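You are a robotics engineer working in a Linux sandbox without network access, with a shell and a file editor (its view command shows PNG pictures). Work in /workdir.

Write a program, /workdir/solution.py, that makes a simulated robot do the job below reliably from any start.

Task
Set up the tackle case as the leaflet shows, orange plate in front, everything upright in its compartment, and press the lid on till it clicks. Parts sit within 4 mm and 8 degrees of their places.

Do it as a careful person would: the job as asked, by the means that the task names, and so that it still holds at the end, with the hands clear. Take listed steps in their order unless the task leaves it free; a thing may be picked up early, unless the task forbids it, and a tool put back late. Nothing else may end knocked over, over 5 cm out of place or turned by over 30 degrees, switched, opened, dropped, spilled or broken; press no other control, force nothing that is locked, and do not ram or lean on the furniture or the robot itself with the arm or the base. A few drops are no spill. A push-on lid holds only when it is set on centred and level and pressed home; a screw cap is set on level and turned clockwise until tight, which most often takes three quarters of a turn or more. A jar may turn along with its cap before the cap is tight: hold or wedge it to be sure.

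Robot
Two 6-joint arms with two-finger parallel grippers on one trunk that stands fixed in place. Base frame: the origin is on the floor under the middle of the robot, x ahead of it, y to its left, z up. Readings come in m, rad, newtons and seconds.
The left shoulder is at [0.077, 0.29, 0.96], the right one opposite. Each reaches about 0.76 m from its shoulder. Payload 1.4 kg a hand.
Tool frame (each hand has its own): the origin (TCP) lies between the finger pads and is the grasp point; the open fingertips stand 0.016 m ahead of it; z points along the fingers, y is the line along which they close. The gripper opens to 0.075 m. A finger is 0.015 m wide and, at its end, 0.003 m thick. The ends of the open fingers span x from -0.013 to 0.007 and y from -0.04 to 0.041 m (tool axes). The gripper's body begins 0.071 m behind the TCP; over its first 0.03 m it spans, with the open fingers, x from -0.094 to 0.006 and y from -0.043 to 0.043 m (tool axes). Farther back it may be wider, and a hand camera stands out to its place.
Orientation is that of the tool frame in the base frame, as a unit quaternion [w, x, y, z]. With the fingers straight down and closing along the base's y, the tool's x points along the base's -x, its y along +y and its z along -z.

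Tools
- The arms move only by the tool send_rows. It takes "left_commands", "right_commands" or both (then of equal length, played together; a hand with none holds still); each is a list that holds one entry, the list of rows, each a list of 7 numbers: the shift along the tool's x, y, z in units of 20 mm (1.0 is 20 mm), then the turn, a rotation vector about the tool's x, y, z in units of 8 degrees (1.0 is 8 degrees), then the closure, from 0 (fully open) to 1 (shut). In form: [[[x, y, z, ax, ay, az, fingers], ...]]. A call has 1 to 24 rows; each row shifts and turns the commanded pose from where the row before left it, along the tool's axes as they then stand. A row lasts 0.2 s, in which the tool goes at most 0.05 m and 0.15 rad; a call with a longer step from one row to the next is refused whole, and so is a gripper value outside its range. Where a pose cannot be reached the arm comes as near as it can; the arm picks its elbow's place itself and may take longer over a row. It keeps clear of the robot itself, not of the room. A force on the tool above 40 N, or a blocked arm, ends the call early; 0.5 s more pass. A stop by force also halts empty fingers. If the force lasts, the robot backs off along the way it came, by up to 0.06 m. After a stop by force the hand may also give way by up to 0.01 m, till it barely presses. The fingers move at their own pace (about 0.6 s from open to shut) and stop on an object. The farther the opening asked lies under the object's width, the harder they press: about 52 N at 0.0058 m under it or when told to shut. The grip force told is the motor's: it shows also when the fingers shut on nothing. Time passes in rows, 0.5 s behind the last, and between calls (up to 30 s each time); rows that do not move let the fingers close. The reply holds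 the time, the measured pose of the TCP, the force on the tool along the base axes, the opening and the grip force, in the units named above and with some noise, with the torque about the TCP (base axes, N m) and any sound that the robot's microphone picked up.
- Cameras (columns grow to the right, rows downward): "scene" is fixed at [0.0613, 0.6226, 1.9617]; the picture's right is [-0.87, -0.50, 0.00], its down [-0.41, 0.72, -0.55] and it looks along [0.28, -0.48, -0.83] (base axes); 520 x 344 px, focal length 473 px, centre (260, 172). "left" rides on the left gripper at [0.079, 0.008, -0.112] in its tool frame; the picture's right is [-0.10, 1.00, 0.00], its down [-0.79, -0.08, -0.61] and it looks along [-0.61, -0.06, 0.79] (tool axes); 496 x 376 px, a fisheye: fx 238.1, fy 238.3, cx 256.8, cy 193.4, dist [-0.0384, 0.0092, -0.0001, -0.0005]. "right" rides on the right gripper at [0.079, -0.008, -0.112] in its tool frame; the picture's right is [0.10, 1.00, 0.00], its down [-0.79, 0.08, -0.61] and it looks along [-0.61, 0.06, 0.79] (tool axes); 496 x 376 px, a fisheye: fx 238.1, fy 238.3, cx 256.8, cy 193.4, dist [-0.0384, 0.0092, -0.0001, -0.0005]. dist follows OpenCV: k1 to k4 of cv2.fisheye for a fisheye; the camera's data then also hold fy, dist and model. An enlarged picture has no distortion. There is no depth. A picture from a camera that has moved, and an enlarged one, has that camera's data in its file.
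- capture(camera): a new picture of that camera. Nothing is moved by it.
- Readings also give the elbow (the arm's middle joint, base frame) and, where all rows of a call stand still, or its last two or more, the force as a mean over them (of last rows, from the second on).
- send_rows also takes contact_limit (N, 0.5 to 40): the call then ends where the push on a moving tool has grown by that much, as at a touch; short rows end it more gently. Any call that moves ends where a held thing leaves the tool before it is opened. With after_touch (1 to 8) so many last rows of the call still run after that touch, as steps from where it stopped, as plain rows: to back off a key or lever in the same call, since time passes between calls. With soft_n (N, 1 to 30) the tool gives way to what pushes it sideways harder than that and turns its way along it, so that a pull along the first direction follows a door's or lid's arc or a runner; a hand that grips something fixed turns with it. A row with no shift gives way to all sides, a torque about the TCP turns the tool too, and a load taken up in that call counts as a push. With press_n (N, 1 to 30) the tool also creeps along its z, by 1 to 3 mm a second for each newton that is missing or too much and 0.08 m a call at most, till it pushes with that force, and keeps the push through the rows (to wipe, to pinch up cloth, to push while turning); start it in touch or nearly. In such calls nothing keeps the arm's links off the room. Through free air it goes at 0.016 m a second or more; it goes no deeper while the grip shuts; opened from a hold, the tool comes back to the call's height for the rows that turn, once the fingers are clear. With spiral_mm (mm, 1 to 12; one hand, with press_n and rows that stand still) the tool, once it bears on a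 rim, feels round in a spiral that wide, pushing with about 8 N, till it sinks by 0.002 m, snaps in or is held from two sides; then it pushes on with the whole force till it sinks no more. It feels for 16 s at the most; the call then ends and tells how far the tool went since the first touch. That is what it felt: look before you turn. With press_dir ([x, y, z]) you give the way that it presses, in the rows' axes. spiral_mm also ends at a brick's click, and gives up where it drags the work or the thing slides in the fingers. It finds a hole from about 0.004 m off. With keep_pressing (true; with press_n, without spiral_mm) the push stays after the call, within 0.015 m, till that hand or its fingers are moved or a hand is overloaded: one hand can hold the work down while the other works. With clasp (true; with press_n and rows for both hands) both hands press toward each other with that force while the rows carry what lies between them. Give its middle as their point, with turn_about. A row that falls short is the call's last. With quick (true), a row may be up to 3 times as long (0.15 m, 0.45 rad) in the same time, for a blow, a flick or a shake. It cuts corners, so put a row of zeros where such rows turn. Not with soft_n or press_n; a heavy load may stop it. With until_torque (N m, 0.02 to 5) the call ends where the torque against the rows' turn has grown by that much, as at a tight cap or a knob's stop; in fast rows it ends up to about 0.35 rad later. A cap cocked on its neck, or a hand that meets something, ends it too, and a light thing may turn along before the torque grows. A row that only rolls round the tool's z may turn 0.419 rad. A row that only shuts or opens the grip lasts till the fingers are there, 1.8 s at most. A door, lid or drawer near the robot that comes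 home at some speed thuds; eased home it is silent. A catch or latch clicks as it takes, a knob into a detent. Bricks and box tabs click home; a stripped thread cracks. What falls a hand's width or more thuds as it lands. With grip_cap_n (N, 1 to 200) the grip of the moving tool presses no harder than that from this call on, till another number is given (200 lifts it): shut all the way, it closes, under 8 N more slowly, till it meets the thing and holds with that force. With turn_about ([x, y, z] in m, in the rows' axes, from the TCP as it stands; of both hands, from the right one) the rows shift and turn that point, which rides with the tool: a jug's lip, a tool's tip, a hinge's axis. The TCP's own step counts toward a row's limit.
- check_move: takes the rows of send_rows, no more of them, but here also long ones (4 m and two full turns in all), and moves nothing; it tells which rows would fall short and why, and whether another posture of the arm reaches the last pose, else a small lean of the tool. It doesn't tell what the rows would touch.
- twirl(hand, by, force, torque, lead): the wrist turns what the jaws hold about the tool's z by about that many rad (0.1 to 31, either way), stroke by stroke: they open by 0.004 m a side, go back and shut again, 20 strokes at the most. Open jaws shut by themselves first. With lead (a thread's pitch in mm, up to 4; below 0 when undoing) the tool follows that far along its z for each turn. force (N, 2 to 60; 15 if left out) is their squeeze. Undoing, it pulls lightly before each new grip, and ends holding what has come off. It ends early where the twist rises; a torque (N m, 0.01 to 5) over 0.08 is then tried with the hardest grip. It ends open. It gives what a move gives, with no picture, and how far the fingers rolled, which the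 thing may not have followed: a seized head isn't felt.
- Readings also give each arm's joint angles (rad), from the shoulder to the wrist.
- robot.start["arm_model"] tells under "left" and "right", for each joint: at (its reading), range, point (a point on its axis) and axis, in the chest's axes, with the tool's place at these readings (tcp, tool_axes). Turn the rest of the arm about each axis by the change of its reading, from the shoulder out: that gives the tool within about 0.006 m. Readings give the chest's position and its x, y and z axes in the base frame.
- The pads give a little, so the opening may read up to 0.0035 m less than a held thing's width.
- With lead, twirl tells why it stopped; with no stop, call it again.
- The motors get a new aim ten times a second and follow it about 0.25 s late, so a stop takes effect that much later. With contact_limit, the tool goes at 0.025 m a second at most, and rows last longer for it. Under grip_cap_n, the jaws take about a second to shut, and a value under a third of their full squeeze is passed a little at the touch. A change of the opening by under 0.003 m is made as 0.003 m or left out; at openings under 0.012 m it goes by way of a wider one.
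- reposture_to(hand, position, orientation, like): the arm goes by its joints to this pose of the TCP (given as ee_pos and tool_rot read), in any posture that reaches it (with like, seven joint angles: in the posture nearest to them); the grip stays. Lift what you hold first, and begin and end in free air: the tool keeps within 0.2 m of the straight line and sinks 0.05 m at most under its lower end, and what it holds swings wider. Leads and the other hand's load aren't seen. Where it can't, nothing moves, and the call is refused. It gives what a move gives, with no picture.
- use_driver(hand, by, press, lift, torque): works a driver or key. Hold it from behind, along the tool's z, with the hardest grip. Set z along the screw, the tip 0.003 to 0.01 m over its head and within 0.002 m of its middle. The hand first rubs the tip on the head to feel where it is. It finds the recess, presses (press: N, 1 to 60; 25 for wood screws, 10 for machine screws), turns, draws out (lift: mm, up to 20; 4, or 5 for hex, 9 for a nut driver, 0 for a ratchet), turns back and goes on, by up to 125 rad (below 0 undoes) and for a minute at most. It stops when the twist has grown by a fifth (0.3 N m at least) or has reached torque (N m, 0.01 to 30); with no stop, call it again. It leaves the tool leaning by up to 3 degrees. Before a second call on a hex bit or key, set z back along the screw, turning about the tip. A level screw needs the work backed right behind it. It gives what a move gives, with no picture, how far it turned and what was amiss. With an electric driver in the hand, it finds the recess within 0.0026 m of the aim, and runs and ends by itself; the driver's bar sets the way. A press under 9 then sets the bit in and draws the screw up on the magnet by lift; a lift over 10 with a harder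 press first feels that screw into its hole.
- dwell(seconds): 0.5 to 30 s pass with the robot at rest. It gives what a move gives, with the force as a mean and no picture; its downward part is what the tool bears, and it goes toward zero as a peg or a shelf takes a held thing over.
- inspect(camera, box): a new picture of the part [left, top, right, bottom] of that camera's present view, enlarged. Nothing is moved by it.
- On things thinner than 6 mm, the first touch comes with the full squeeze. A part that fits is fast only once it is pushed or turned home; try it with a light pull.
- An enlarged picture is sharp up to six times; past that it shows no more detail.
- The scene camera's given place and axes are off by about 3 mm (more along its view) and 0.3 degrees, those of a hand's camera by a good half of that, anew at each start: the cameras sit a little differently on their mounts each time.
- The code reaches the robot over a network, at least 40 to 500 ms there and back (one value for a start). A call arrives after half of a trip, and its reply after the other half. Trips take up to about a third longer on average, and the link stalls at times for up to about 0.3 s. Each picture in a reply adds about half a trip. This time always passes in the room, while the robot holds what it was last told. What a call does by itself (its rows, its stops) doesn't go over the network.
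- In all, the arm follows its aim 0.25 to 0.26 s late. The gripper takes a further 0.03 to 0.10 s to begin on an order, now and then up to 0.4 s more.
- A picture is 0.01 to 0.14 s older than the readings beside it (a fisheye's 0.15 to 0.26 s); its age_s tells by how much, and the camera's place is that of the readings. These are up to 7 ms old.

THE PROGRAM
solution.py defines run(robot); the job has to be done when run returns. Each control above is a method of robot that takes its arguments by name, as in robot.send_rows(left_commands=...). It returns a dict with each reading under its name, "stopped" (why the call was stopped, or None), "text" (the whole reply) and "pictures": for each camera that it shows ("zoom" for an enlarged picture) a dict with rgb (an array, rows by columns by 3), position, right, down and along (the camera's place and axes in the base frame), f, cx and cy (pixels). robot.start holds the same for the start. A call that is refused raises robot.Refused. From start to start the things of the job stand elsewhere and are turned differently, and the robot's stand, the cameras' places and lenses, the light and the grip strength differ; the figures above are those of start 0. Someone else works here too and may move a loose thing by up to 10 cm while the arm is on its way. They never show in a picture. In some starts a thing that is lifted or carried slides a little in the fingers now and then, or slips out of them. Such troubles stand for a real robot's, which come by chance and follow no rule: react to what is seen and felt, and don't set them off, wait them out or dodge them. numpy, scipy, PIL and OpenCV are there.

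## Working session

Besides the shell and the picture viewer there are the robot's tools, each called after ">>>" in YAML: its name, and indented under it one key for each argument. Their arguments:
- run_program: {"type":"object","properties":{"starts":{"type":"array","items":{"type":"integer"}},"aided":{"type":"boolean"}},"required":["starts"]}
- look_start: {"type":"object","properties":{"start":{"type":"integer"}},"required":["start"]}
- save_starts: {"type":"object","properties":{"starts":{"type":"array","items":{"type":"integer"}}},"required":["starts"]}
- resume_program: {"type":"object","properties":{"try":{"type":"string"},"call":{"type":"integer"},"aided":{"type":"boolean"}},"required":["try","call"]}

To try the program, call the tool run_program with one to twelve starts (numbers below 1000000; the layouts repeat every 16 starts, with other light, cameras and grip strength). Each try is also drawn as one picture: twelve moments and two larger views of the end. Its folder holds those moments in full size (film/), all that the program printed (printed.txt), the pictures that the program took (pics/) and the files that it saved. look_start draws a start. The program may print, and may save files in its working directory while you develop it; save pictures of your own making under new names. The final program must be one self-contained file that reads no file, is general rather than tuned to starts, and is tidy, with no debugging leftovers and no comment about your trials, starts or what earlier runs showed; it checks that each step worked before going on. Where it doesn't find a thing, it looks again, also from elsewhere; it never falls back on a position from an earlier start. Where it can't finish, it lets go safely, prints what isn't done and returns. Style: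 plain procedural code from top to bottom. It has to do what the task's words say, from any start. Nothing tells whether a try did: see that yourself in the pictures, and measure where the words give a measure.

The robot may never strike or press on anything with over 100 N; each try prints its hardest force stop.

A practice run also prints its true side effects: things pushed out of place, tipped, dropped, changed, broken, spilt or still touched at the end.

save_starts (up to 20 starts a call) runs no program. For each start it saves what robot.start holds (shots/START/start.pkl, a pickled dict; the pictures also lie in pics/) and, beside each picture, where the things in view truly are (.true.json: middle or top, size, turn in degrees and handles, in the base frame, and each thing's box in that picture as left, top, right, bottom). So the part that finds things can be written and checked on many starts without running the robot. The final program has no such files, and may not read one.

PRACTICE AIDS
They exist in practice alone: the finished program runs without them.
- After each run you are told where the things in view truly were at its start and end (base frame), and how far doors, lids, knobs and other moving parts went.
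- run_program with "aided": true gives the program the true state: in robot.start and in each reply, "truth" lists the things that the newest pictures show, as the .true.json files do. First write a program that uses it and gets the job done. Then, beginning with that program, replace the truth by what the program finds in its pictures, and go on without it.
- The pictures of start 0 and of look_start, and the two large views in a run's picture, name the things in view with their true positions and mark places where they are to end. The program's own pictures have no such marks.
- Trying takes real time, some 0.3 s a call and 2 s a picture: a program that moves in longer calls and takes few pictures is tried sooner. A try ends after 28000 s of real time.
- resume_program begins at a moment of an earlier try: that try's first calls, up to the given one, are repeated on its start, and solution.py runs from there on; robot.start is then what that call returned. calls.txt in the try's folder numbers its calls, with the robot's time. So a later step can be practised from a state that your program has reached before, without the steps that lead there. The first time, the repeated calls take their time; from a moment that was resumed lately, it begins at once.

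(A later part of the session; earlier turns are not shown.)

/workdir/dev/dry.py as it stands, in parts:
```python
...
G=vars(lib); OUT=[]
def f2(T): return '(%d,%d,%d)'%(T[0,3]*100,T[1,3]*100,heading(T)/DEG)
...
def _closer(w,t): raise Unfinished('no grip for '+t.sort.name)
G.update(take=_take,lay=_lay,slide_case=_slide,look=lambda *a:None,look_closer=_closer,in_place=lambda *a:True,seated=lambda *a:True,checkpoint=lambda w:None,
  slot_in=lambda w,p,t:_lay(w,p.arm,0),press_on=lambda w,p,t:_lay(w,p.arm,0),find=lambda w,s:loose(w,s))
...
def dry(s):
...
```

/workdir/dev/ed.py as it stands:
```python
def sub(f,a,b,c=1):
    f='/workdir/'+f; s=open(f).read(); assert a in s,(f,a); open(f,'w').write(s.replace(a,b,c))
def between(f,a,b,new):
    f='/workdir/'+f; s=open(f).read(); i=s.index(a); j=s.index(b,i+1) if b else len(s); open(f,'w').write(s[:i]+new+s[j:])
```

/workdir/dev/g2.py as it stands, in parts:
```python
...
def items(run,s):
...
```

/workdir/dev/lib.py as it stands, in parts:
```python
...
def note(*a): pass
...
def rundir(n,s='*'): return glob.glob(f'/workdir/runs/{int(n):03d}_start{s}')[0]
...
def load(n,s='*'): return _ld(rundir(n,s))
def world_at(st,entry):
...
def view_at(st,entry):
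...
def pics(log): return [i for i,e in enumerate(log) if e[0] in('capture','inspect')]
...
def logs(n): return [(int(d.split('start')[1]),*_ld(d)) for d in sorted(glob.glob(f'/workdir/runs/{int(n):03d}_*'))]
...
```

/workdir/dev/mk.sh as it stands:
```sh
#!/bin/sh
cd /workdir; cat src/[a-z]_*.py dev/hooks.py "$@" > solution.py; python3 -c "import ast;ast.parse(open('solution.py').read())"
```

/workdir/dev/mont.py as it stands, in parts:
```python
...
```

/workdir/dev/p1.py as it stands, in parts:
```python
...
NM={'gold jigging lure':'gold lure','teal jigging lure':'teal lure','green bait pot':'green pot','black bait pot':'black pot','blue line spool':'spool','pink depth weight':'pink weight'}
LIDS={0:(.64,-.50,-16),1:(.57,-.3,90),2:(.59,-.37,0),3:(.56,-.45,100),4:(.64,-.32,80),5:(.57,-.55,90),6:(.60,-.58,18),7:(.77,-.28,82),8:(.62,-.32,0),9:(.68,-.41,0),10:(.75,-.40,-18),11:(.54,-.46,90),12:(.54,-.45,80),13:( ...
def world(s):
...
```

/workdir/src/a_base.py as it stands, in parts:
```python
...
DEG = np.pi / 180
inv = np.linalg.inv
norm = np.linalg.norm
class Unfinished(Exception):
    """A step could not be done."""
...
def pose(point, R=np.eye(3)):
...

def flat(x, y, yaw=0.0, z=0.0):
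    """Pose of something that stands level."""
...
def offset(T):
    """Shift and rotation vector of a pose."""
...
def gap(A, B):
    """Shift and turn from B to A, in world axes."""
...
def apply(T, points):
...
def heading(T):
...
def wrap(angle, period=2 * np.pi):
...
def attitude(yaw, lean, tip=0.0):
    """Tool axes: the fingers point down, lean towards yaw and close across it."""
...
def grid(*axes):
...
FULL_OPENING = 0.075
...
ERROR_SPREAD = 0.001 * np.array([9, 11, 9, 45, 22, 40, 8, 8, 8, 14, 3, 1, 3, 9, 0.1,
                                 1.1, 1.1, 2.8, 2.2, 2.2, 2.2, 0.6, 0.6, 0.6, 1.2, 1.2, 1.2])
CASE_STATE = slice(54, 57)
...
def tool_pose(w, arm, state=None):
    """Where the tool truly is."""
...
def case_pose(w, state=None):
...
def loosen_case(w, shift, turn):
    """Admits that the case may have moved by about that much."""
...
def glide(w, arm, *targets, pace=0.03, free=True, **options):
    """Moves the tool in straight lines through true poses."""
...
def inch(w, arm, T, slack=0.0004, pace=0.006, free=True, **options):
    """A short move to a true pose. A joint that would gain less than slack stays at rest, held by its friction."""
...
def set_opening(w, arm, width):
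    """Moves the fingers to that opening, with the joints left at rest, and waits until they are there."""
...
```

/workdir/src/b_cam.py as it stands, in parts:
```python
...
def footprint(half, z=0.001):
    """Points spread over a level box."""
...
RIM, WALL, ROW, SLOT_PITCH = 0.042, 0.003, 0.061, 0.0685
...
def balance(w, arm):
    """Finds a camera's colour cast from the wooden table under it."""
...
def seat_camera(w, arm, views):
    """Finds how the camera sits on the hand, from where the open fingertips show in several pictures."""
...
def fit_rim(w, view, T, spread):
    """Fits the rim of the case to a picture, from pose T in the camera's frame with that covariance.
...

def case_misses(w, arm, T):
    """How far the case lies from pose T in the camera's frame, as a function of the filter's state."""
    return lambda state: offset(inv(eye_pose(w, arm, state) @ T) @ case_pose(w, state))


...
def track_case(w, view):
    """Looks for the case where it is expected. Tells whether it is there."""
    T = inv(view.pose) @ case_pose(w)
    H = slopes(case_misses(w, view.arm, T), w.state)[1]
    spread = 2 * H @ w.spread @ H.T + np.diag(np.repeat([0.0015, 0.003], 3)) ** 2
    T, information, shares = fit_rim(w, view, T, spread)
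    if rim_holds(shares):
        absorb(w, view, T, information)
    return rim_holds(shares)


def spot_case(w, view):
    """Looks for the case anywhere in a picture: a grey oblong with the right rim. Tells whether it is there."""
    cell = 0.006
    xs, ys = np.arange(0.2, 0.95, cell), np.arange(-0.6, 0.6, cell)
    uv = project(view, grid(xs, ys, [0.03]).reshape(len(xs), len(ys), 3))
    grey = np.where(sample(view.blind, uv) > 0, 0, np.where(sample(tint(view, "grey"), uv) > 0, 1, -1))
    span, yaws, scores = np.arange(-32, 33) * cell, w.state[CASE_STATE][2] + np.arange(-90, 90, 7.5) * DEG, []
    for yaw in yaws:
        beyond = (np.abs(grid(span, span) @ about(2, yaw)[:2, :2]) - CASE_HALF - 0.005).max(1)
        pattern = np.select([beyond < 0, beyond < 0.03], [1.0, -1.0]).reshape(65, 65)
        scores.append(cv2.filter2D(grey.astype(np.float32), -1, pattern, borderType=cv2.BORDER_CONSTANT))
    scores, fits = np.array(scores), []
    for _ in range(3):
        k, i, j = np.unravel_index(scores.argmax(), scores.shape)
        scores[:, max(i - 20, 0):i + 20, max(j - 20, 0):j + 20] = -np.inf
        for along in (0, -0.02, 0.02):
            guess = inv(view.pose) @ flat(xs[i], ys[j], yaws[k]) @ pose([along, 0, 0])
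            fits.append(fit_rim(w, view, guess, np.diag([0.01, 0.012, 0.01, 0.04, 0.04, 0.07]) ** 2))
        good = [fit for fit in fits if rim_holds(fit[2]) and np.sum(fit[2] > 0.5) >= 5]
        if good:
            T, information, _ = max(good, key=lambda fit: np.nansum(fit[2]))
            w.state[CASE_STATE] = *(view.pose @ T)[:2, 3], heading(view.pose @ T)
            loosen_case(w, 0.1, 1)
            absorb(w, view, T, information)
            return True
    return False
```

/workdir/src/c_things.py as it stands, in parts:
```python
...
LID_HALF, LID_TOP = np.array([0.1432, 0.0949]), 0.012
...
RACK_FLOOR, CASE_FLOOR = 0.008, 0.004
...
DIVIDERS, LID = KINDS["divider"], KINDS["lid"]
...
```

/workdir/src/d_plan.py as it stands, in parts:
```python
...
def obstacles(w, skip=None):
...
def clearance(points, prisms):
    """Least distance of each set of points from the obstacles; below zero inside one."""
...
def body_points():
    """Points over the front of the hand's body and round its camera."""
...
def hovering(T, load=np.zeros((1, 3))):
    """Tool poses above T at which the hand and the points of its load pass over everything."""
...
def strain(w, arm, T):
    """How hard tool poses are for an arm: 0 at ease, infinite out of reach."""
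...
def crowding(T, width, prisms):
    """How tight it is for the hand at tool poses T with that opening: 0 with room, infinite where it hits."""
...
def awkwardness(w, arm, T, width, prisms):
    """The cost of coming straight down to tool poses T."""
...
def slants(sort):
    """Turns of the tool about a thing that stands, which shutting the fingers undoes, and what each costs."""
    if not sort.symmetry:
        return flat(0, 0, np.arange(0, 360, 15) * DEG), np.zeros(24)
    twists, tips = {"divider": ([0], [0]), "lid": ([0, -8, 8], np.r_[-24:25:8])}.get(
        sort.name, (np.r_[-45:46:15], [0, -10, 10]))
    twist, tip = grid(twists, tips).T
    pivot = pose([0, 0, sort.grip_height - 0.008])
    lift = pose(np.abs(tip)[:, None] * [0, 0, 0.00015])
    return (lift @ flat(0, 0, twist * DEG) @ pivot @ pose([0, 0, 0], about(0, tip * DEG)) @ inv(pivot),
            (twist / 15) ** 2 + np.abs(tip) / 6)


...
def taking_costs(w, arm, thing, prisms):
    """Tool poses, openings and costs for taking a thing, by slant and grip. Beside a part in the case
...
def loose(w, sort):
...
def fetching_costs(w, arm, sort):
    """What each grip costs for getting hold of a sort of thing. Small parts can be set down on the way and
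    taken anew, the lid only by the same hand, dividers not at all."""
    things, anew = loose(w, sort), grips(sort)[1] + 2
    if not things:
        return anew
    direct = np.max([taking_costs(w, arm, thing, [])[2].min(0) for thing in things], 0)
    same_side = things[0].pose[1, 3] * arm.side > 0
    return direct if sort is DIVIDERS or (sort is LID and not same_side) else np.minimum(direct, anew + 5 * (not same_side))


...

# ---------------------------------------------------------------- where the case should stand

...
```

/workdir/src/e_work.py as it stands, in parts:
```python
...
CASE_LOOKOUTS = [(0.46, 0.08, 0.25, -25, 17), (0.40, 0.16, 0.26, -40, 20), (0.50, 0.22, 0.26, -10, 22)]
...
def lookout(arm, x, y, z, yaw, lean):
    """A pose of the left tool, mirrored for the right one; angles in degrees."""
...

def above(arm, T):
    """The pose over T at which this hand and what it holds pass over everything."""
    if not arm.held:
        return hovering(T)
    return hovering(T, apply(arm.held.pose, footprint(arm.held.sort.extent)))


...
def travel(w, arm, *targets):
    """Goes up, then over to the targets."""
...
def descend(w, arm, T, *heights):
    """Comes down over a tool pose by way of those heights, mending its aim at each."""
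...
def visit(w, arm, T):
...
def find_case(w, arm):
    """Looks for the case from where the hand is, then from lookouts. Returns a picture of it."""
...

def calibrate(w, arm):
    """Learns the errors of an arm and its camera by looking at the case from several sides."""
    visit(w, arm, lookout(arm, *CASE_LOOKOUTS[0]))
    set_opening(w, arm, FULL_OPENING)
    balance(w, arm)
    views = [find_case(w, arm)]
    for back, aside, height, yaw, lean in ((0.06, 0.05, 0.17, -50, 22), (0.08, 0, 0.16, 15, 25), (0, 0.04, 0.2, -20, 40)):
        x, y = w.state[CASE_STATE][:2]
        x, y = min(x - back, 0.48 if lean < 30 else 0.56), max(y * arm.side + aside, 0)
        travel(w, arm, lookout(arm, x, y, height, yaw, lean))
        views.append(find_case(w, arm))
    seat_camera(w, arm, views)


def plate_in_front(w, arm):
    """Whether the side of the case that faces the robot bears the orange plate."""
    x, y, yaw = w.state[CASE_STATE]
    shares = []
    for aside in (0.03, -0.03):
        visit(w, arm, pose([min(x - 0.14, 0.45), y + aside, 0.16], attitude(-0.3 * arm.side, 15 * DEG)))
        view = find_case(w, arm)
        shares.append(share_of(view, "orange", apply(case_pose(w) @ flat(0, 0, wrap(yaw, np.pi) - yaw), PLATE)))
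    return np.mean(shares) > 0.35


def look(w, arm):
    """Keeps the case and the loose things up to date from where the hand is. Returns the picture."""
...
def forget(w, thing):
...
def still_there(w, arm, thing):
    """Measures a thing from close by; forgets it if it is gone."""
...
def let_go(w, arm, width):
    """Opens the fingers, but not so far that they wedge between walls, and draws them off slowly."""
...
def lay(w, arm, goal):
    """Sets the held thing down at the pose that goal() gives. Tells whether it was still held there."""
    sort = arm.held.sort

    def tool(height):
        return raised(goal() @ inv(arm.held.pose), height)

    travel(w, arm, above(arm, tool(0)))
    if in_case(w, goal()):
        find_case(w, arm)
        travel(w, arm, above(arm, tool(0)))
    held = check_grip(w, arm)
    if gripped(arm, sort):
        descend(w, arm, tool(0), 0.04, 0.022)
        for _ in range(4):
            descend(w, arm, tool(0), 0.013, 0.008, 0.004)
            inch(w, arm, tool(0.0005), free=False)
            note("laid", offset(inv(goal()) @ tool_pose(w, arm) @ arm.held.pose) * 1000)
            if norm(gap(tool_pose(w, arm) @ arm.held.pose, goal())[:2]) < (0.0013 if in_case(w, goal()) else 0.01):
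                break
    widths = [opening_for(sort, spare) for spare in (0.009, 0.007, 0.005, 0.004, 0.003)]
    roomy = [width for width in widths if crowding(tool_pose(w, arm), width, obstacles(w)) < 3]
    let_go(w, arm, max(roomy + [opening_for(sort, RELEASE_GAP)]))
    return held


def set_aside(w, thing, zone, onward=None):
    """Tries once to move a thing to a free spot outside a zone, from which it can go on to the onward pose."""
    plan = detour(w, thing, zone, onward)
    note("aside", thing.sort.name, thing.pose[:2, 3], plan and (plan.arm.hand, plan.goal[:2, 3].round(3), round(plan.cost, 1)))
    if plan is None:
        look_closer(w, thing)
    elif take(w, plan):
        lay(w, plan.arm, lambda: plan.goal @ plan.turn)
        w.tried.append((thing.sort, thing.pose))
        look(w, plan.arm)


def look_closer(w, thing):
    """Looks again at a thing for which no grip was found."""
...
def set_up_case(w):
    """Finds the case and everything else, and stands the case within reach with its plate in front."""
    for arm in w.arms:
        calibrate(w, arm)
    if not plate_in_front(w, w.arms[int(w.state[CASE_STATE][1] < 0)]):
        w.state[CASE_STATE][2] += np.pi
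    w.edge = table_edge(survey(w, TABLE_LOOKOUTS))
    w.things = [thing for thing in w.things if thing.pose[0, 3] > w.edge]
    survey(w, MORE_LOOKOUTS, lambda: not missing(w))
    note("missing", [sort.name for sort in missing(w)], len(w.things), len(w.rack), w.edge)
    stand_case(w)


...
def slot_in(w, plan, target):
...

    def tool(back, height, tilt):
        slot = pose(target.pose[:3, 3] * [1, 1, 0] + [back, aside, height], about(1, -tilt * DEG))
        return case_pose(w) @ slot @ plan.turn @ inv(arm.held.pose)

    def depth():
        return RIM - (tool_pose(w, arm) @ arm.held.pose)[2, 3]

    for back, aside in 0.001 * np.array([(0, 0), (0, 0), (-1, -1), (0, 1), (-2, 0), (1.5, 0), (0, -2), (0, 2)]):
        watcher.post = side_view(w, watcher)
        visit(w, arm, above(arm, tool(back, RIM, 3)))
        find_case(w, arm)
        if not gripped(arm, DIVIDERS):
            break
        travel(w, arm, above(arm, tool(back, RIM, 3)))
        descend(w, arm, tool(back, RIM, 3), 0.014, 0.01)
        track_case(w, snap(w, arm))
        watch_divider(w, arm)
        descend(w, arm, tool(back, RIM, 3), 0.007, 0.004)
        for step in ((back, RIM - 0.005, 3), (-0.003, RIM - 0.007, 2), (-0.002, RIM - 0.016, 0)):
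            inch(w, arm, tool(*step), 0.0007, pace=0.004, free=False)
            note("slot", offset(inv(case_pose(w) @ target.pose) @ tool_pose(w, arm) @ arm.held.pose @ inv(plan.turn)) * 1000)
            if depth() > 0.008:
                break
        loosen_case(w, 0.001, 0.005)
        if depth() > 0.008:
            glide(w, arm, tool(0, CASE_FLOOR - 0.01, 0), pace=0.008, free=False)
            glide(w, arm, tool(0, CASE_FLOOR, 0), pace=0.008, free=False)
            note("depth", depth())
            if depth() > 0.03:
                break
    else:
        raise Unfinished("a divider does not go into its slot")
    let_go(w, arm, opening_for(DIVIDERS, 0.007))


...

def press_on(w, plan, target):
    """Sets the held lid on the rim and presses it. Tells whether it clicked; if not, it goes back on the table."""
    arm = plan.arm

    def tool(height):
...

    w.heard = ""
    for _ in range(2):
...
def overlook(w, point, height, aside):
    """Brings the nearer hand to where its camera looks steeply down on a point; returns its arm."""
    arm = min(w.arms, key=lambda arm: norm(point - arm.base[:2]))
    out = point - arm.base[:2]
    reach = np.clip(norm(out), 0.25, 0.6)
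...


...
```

```bash
cd /workdir; python3 - <<'EOF'
import sys; sys.path.insert(0,'dev')
from ed import *
sub('src/d_plan.py',"direct = np.max([taking_costs(w, arm, thing, [])[2].min(0) for thing in things], 0)","direct = max((taking_costs(w, arm, thing, [])[2].min(0) for thing in things), key=np.min)")
EOF
cat > /tmp/t.py <<'EOF'
import sys; sys.path.insert(0,'/workdir/dev')
from lib import *
st,log=load(34,63)
for i in pics(log)[:22]:
    s=log[i+1][3]; print(i,log[i][1]['camera'][0],s['state'][54:].round(3),end=' | ')
print(); print((s['state'][:27]/ERROR_SPREAD).round(1)); print((s['state'][27:54]/ERROR_SPREAD).round(1))
EOF
python3 /tmp/t.py; grep -vE "measure|sunk|width|watched" runs/034_start52/notes.txt | sed -n '/CK/,$p' | awk '/CK/{n++} n>=5' | cut -c1-150 | head -50; cat dev/sh2.py
```

```text
5 l [0. 0. 0.] | 6 l [ 0.564 -0.116  0.082] | 8 l [ 0.563 -0.117  0.078] | 10 l [ 0.562 -0.118  0.076] | 12 l [ 0.563 -0.117  0.083] | 17 r [ 0.563 -0.117  0.083] | 18 r [ 0.586 -0.116  0.087] | 20 r [ 0.528 -0.122  0.096] | 22 r [ 0.527 -0.122  0.089] | 24 r [ 0.526 -0.122  0.085] | 26 r [ 0.525 -0.122  0.084] | 28 r [ 0.525 -0.122  0.084] | 30 r [ 0.526 -0.121  0.085] | 32 r [ 0.526 -0.121  0.085] | 34 r [ 0.526 -0.121  0.084] | 36 r [ 0.526 -0.121  0.084] | 38 l [ 0.526 -0.121  0.084] | 40 l [ 0.526 -0.121  0.084] | 42 l [ 0.526 -0.122  0.084] | 44 l [ 0.526 -0.122  0.084] | 46 r [ 0.526 -0.122  0.084] | 48 r [ 0.526 -0.122  0.084] | 
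[  -0.1   -0.5   -0.9   -0.2   -0.     0.1    0.2   -0.1    0.1    1.7    0.3 -743.6    0.9   -1.6   -0.    -0.4    0.3   -0.1    0.5    0.6    0.9   -0.1    0.2   -0.    -0.1   -0.1   -0.1]
[   0.6    0.2   -1.2    1.3    1.5   -0.1   -0.3   -0.3    0.4   -1.7   -0.3 -746.    -0.2   -2.1    0.    -0.3   -1.3    0.5    0.3   -0.3    0.1   -0.7   -0.3   -0.6    0.    -0.4    0.4]
338 CK 338
338 pack divider ('right', array([ 0.447, -0.23 ]), np.float64(0.1), 20)
361 slot [  0.3  -0.1  33.7   6.  -55.6   5.6]
362 slot [ -0.3   0.5  32.9   7.5 -54.1   7.1]
363 slot [-0.3  0.4 24.1 -2.7 -9.6  4.4]
365 depth 0.03779
368 up 0.016 [ -6.4  -0.  -17.4]
371 seated 1 0
371 CK 371
from lib import *
# sh2.py run scale cols start:idx[r] ...
n,scale,cols=sys.argv[1],float(sys.argv[2]),int(sys.argv[3]); ims=[]; L=[]; C={}
for arg in sys.argv[4:]:
    s,a=arg.split(':')
    if s not in C: C[s]=load(n,s)
    st,log=C[s]; P=pics(log)
    i=max(p for p in P if p<int(a.rstrip('r'))); w,v=view_at(st,log[i]); im=bgr(v)
    if not a.endswith('r'):
        items=[(t.sort,t.pose) for t in w.things]+[(x.held.sort,tool_pose(w,x)@x.held.pose) for x in w.arms if x.held]
        for sort,T in items:
            for _,shape in sort.parts:
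                if apply(inv(v.pose),apply(T,shape))[:,2].min()>.02: dots(im,outline(v,apply(T,shape))[1],(0,255,0))
        dots(im,project(v,apply(case_pose(w),rim_points()[0])),(0,0,255))
    ims.append(im); L.append(f'{s}:{i+1}')
mont(ims,cols,scale,labels=L)
```

```bash
cd /workdir; grep -vE "sunk|width" runs/034_start52/notes.txt | sed -n '/CK/,$p' | awk '/CK/{n++} n==2' | cut -c1-110 | head -24; python3 dev/sh2.py 34 0.8 3 63:19 63:21 63:23
```

```text
190 CK 190
190 pack divider ('right', array([ 0.451, -0.375]), np.float64(0.4), 30)
195 measure 0.89 1 0.93
195 pack divider ('right', array([ 0.452, -0.372]), np.float64(0.4), 30)
199 measure 0.83 1 0.97
202 measure 0.86 1 0.96
216 measure 1 0.8 1
216 watched [ 6.2 -0.  -2.7 -0.  -5.6 -0. ]
219 slot [  0.7   2.6  38.4   1.7 -57.1   0.7]
220 slot [  0.3   2.3  36.9  -2.3 -56.8   0.6]
221 slot [ 0.2  5.2 26.3 10.  -9.4  7.6]
223 depth 0.03576
226 up 0.016 [ -7.9   0.7 -13.8]
229 seated 0.6667 0
230 pack divider ('right', array([ 0.449, -0.339]), np.float64(0.4), 30)
235 measure 0.88 1 0.97
235 pack divider ('right', array([ 0.447, -0.336]), np.float64(0.4), 30)
239 measure 0.82 1 0.99
242 measure 0.71 1 0.97
255 measure 1 0.77 1
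255 watched [11.9 -0.  -2.8 -0.   4.1  0. ]
258 slot [ -0.3  -0.3  33.7   4.  -54.6   4.5]
259 slot [ -0.9  -0.2  31.9   5.8 -53.8   5.4]
260 slot [-1.  -0.4 21.3 -3.5 -2.8  6.9]
```

View /workdir/v/a.png

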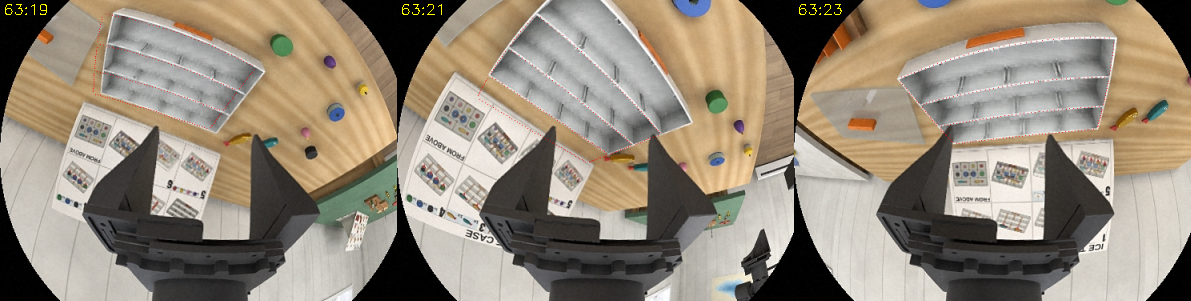

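```bash
cd /workdir; cat > /tmp/t.py <<'EOF'
import sys,re; sys.path.insert(0,'/workdir/dev')
from lib import *
for s,st,log in logs(34):
    N=open(rundir(34,s)+'/notes.txt').read().split('\n'); out=[]; ys=[]
    for l in N:
        if ' slot ' in l: ys.append(float(l.split('[')[1].split()[1]))
        if ' depth ' in l:
            i=int(l.split()[0]); j=max(p for p in pics(log) if p<i); w=world_at(st,log[j]); h=[a.held for a in w.arms]; w=world_at(st,log[i]); k=int(h[0] is None)
            P=(inv(case_pose(w))@tool_pose(w,w.arms[k])@h[k].pose)[:2,3]; out.append('%s>%.1f'%(','.join('%.1f'%y for y in ys),wrap(P[1],SLOT_PITCH)*1000)); ys=[]
    if out: print(s,' | '.join(out))
    print('  ',[l.split(None,1)[1][7:] for l in N if ' seated ' in l and l.split()[2]!='1'],[l[:70] for l in N if 'STOP' in l or 'wedged' in l or ' lid [' in l]) if out else 0
EOF
python3 /tmp/t.py
```

```text
49 -0.2,0.3,0.8>-0.0 | -1.5,-0.1>0.3 | -0.2,0.4,0.3>-0.2 | 1.1,0.1,-0.1>-0.0 | 0.5,0.6,-0.0>0.2 | 0.7,0.9,-0.1>-0.3
   [] ['794 lid [-0.2  0.2 -0.8 -3.9 -0.5 -4.5]']
51 1.3,1.0,-0.4>-0.4 | 1.4,1.0,0.1>0.2 | 0.8,0.7,0.1>0.4 | 1.0,0.1,-0.6>0.0 | -0.4,-0.1,-0.2>-0.4 | -0.3,0.4,0.1>-0.1
   ['0.9259 0'] ['832 lid [ 0.2 -0.3 -0.4  1.2 -4.   0.1]', '835 STOP stopped in row 2 (right hand): the force on the tool passed i']
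52 -0.1,0.1,0.4>0.0 | 2.6,2.3,5.2>5.0 | -0.3,-0.2,-0.4>0.2 | 0.5,0.6,0.2>-0.5 | -0.1,0.4,0.4>-0.1 | -0.1,0.5,0.4>-0.2
   ['0.6667 0'] []
53 1.4,1.6,0.5>0.2 | 1.4,0.3,-0.3>-0.2 | -0.1,0.3,-0.0>0.3 | 0.1,0.5,0.0>0.1 | 0.0,0.5,-0.0>0.0 | 0.2,0.7,0.5>0.4
   [] ['712 lid [-1.6  1.4 -0.4 -0.   6.6 -2.5]']
56 0.7,1.5,0.3>0.4 | -0.1,-0.0,0.5>-0.2 | 1.2,1.1,0.9>-0.0 | -0.2,-0.2,0.6>-0.0 | -0.4,-0.1,0.2>-0.2 | 0.9,1.3,0.3>-0.1
   [] ['827 lid [ 1.7 -0.8 -0.5 -2.4  0.9  4.3]']
58 1.0,0.4,0.5>0.0 | 1.6,1.6,0.8>0.9 | 0.1,0.7,-0.1>-0.1 | -0.4,-0.2,0.4>-0.1 | 1.2,0.5,-0.1>-0.6 | -0.3,0.9,0.5>0.6
   [] ["823 aside lid [ 0.738 -0.394] ('right', array([ 0.45, -0.61]), np.floa", "828 aside lid [ 0.752 -0.396] ('right', array([ 0.51, -0.55]), np.floa", '901 lid [-0.1  0.3 -1.  -1.1 -0.6 -0.4]']
59 0.1,0.2,0.2>0.1 | 1.0,1.4,0.4>0.3 | 0.6,1.4,1.0>0.6 | 0.3,0.0,-0.2>0.0 | -0.3,0.6,1.0>1.1 | 0.0,0.9,0.7>0.3
   [] ['767 lid [ 0.4 -0.2 -0.6 -1.5 -1.2  4.1]']
```

```bash
cd /workdir; python3 - <<'EOF'
import sys; sys.path.insert(0,'dev')
from ed import *
f='src/e_work.py'
between(f,'    def depth():','    for back, aside in','''    def astray():
        return (inv(case_pose(w) @ target.pose) @ tool_pose(w, arm) @ arm.held.pose)[1, 3]

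    def sunk(depth):
        return RIM - (tool_pose(w, arm) @ arm.held.pose)[2, 3] > depth

''')
between(f,'        descend(w, arm, tool(back, RIM, 3), 0.007, 0.004)','    else:\n        raise Unfinished("a divider','''        for _ in range(4):
            descend(w, arm, tool(back, RIM, 3), 0.007, 0.004)
            if abs(astray() - aside) < 0.001:
                break
        for step in ((back, RIM - 0.005, 3), (-0.003, RIM - 0.007, 2), (-0.002, RIM - 0.016, 0)):
            inch(w, arm, tool(*step), 0.0007, pace=0.004, free=False)
            note("slot", offset(inv(case_pose(w) @ target.pose) @ tool_pose(w, arm) @ arm.held.pose @ inv(plan.turn)) * 1000)
            if sunk(0.008):
                break
        loosen_case(w, 0.001, 0.005)
        if sunk(0.008) and abs(astray()) < 0.003:
            glide(w, arm, tool(0, CASE_FLOOR - 0.01, 0), pace=0.008, free=False)
            glide(w, arm, tool(0, CASE_FLOOR, 0), pace=0.008, free=False)
            note("depth", astray() * 1000)
            if sunk(0.03) and abs(astray()) < 0.0028:
                break
''')
between(f,'def calibrate(w, arm):','def plate_in_front','''def calibrate(w, arm):
    """Learns the errors of an arm and its camera by looking at the case from several sides that have to agree."""
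    visit(w, arm, lookout(arm, *CASE_LOOKOUTS[0]))
    set_opening(w, arm, FULL_OPENING)
    balance(w, arm)
    before = w.state.copy(), w.spread.copy()
    for attempt in range(4):
        views, found = [find_case(w, arm)], [case_pose(w)[:2, 3]]
        for back, aside, *stance in ((0.06, 0.05, 0.17, -50, 22), (0.08, 0, 0.16, 15, 25), (0, 0.04, 0.2, -20, 40)):
            x, y = found[-1]
            travel(w, arm, lookout(arm, min(x - back, 0.56 if back == 0 else 0.48), max(y * arm.side + aside, 0), *stance))
            views.append(find_case(w, arm))
            found.append(case_pose(w)[:2, 3])
        note("calibrated", np.ptp(found, axis=0) * 1000)
        if np.ptp(found, axis=0).max() < 0.02:
            return seat_camera(w, arm, views)
        w.state, w.spread = before[0].copy(), before[1].copy()
        loosen_case(w, 0.05 * attempt, 0.3 * attempt)
    raise Unfinished("the views of the case do not agree")


''')
f='src/b_cam.py'
sub(f,'''def case_misses(w, arm, T):''','''def best_row(w, view, fit):
    """The rows look alike, so a fit from afar is tried a row to each side as well."""
    spread = np.diag(np.repeat([0.004, 0.01], 3)) ** 2
    fits = [fit] + [fit_rim(w, view, fit[0] @ pose([shift, 0, 0]), spread) for shift in (-ROW, ROW)]
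    return max(fits, key=lambda fit: np.nansum(fit[2]))


def case_misses(w, arm, T):''')
sub(f,'''    T, information, shares = fit_rim(w, view, T, spread)
''','''    fit = fit_rim(w, view, T, spread)
    T, information, shares = best_row(w, view, fit) if spread[0, 0] > 0.01 ** 2 else fit
''')
sub(f,"T, information, _ = max(good, key=lambda fit: np.nansum(fit[2]))","T, information, _ = best_row(w, view, max(good, key=lambda fit: np.nansum(fit[2])))")
EOF
cat > /tmp/t.py <<'EOF'
import sys; sys.path.insert(0,'/workdir/dev')
from lib import *
st,log=load(34,63); w,v=view_at(st,log[18]); print(track_case(w,v),w.state[CASE_STATE])
st,log=load(34,51)
for i in range(830,838): r=log[i][2]; print(i,log[i][0],{k:v for k,v in log[i][1].items() if 'comm' not in k and k!='like'},r.get('heard'),r.get('right_ft_force'),r.get('right_ee_pos'),r.get('right_gripper_width'))
EOF
python3 /tmp/t.py | cut -c1-220
```

```text
True [ 0.558 -0.12   0.081]
830 send_rows {} None [-4.0, -2.7, 1.3] [0.4405, -0.0798, 0.8062] 0.0136
831 send_rows {} None [-1.5, -0.7, 5.5] [0.4403, -0.0792, 0.8056] 0.0136
832 send_rows {'press_n': 16, 'press_dir': [0.33827561871048617, 0.0012457933062076636, 0.941046254859492]} None [-4.3, -2.1, 15.1] [0.4407, -0.079, 0.8046] 0.0136
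833 send_rows {'press_n': 26, 'press_dir': [0.34016510345283874, 0.0013288685093334504, 0.9403647890586949]} snap [-6.4, -3.4, 24.6] [0.4402, -0.0788, 0.8026] 0.0136
834 send_rows {} None [-0.3, -0.4, -0.1] [0.4399, -0.0789, 0.8053] 0.0336
835 send_rows {} None [-0.7, 0.1, 0.5] [0.443, -0.0769, 0.8018] 0.0336
836 send_rows {} None [0.2, -0.4, -2.1] [0.443, -0.0766, 0.8251] 0.0336
837 reposture_to {'hand': 'right', 'position': [0.44300421345171487, -0.07659915793229437, 0.8251029648355818], 'orientation': [0.12396350546148754, -0.687882256329279, 0.7028742131814492, 0.13198064701159182]} None [0.3
```

```bash
cd /workdir; python3 - <<'EOF'
import sys; sys.path.insert(0,'dev')
from ed import *
f='src/d_plan.py'
sub(f,'"lid": ([0, -8, 8], np.r_[-24:25:8])','"lid": ([0, -8, 8], np.r_[-32:33:8])')
sub(f,'''# ---------------------------------------------------------------- where the case should stand''','''def best_pull(w, arm, lid):
    """Tool poses before and after the longest free pull on the lid's handle, towards the arm; or None.
    The shut fingers reach over the handle and hook its far edge."""
    out = lid.pose[:2, 3] - arm.base[:2]
    radial, prisms = flat(*lid.pose[:2, 3], np.arctan2(out[1], out[0])), obstacles(w, lid)
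    across = 1 / np.abs((inv(lid.pose) @ radial)[:2, 0] / LID.half).max()
    leans = np.arange(30, 62, 2) * DEG
    hooks = radial @ pose([across + 0.004, 0, LID.height], attitude(0, leans)) @ pose([-0.007, 0, 0])
    hooks = hooks @ pose(np.outer(0.011 / np.cos(leans) - 0.016, [0, 0, 1]))
    for length in np.arange(0.06, 0.01, -0.01):
        pull = pose(-length * radial[:3, 0])
        costs = awkwardness(w, arm, hooks, 0, prisms) + crowding(pull @ hooks, 0, prisms) + 5 * leans
        if costs.min() < np.inf and clearance(apply(pull @ lid.pose, footprint(LID_HALF)), prisms) > 0.008:
            return hooks[costs.argmin()], pull @ hooks[costs.argmin()]
    return None


# ---------------------------------------------------------------- where the case should stand''')
f='src/e_work.py'
sub(f,'''    if plan is None:
        look_closer(w, thing)
    elif take''','''    if thing.sort is LID and (plan is None or plan.cost > 5) and draw_in(w, thing):
        return
    if plan is None:
        look_closer(w, thing)
    elif take''')
sub(f,'''def press_on(''','''def draw_in(w, lid):
    """Drags a lid that lies awkwardly far off a little nearer. Tells whether there was a way to."""
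    arm, planned = nearer(w, lid.pose[:2, 3]), lid.pose
    pull = best_pull(w, arm, lid) if norm(planned[:2, 3] - arm.base[:2]) > 0.57 else None
    if pull is None:
        return False
    note("pull", planned[:2, 3], heading(planned), pull[0][:3, 3], pull[1][:3, 3], np.arccos(-pull[0][2, 2]) / DEG)
    visit(w, arm, hovering(pull[0]))
    set_opening(w, arm, FULL_OPENING)
    if still_there(w, arm, lid) and norm(gap(lid.pose, planned)[:2]) < 0.01:
        shift = pose([*gap(lid.pose, planned)[:2], 0])
        set_opening(w, arm, 0)
        descend(w, arm, shift @ pull[0], 0.025, 0.012, 0)
        glide(w, arm, shift @ pull[1], pace=0.008, free=False)
        note("pulled", gap(tool_pose(w, arm), shift @ pull[1])[:3] * 1000)
        let_go(w, arm, 0)
        set_opening(w, arm, FULL_OPENING)
        forget(w, lid)
    look(w, arm)
    return True


def press_on(''')
sub(f,"    arm = min(w.arms, key=lambda arm: norm(point - arm.base[:2]))\n","    arm = nearer(w, point)\n")
sub(f,'''def above(arm, T):''','''def nearer(w, point):
    return w.arms[int(point[1] < 0)]


def above(arm, T):''')
sub(f,"w.arms[int(w.state[CASE_STATE][1] < 0)]","nearer(w, w.state[CASE_STATE])")
sub('dev/dry.py',"G.update(take=_take,",'''def _draw(w,lid):
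    a=nearer(w,lid.pose[:2,3]); p=best_pull(w,a,lid) if norm(lid.pose[:2,3]-a.base[:2])>.57 else None
    if p is None: return False
    lid.pose=p[1]@inv(p[0])@lid.pose; OUT.append('PULL'+f2(lid.pose)+'%d'%(np.arccos(-p[0][2,2])/DEG)); return True
G.update(draw_in=_draw,take=_take,''')
EOF
python3 dev/dry.py 7 4 | cut -c1-700; dev/mk.sh
```

```text
7 54s yellow bobber:l(47,2,137)>(41,32,0)[0] black pot:l(42,10,-119)>(44,53,0)[0] spool:l(47,18,92)>(44,65,0)[0] green pot:l(46,24,-29)>(47,29,0)[0] red bobber:l(53,4,-87)>(41,41,0)[0] CASE(47,9,0) gold lure:l(64,41,-112)>(44,59,180)[2] pink weight:l(75,36,-11)>(41,56,0)[3] FAIL no grip for lid
4 33s spool:r(43,-9,62)>(44,-52,0)[0] green pot:l(43,21,50)>(44,25,0)[0] CASE(46,6,7) gold lure:l(69,25,73)>(44,49,45)[7] teal lure:l[12,30] spool:l(70,48,67)>(44,52,0)[2] black pot:l(78,31,156)>(44,37,0)[8] yellow bobber:l(75,38,6)>(44,55,0)[3] lid:r[3,25]
```

```bash
cd /workdir; cat > /tmp/t.py <<'EOF'
import sys; sys.path.insert(0,'/workdir/dev')
from lib import *
from p1 import world
w=world(7); w.things=loose(w,LID); w.state[CASE_STATE]=[.47,.095,0]; lid=w.things[0]; arm=w.arms[1]
for x in (.76,.72,.68):
    lid.pose[0,3]=x
    out = lid.pose[:2, 3] - arm.base[:2]
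    radial, prisms = flat(*lid.pose[:2, 3], np.arctan2(out[1], out[0])), obstacles(w, lid)
    leans = np.arange(36, 66, 3) * DEG
    hooks = radial @ pose([.007 + 0.004, 0, LID.height], attitude(0, leans)) @ pose([-0.007, 0, 0])
    hooks = hooks @ pose(np.outer(0.011 / np.cos(leans) - 0.016, [0, 0, 1]))
    print(x,leans/DEG); print(strain(w,arm,hooks),strain(w,arm,hovering(hooks)),crowding(hooks,0,prisms)); print(apply(hooks,body_points())[...,2].min(1))
EOF
python3 /tmp/t.py; grep -h "lid" runs/0*_start{7,23,39}/notes.txt 2>/dev/null | head -3
```

```text
0.76 [36. 39. 42. 45. 48. 51. 54. 57. 60. 63.]
[  inf   inf   inf   inf   inf   inf   inf   inf 4.771 1.757] [  inf   inf   inf   inf   inf   inf   inf   inf 4.914 1.6  ] [0. 0. 0. 0. 0. 0. 0. 0. 0. 0.]
[0.075 0.068 0.06  0.053 0.045 0.038 0.03  0.021 0.012 0.003]
0.72 [36. 39. 42. 45. 48. 51. 54. 57. 60. 63.]
[  inf   inf   inf   inf 1.356 0.127 0.    0.    0.    0.   ] [  inf   inf   inf   inf 2.038 0.237 0.    0.    0.    0.   ] [0. 0. 0. 0. 0. 0. 0. 0. 0. 0.]
[0.075 0.068 0.06  0.053 0.045 0.038 0.03  0.021 0.012 0.003]
0.68 [36. 39. 42. 45. 48. 51. 54. 57. 60. 63.]
[2.796 0.251 0.    0.    0.    0.    0.    0.    0.    0.   ] [  inf 0.688 0.    0.    0.    0.    0.    0.    0.    0.   ] [0. 0. 0. 0. 0. 0. 0. 0. 0. 0.]
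[0.075 0.068 0.06  0.053 0.045 0.038 0.03  0.021 0.012 0.003]
15 lid [ 0.76  -0.275] 1.433
```

```bash
cd /workdir; python3 - <<'EOF'
import sys; sys.path.insert(0,'dev')
from ed import *
f='src/d_plan.py'
between(f,'    across = 1 / np.abs(','    for length in np.arange(0.06','''    along, overhang, lean = grid([-0.028, 0, 0.028], [0.018, 0.012, 0.008], np.arange(30, 63, 2) * DEG).T
    across = 1 / np.abs((inv(lid.pose) @ radial)[:2, 0] / LID.half).max()
    tips = apply(lid.pose, np.outer(along, [1, 0, 0])) + np.outer(across + overhang, radial[:3, 0])
    tips[:, 2] = LID.height - 0.002 - np.minimum(overhang / np.tan(lean), 0.012)
    hooks = pose(tips, attitude(heading(radial), lean)) @ pose([-0.007, 0, -0.016])
''')
sub(f,"crowding(pull @ hooks, 0, prisms) + 5 * leans","crowding(pull @ hooks, 0, prisms)\n        costs += 8 * lean + 20 * np.abs(along) - 250 * overhang")
sub('dev/p1.py','7:(.77,-.28,82)','7:(.765,-.275,82)')
EOF
python3 dev/dry.py 7 | cut -c250-900; dev/mk.sh
```

```text
l(75,36,-11)>(41,56,0)[3] PULL(70,-27,82)62 lid:r[9,30]
```

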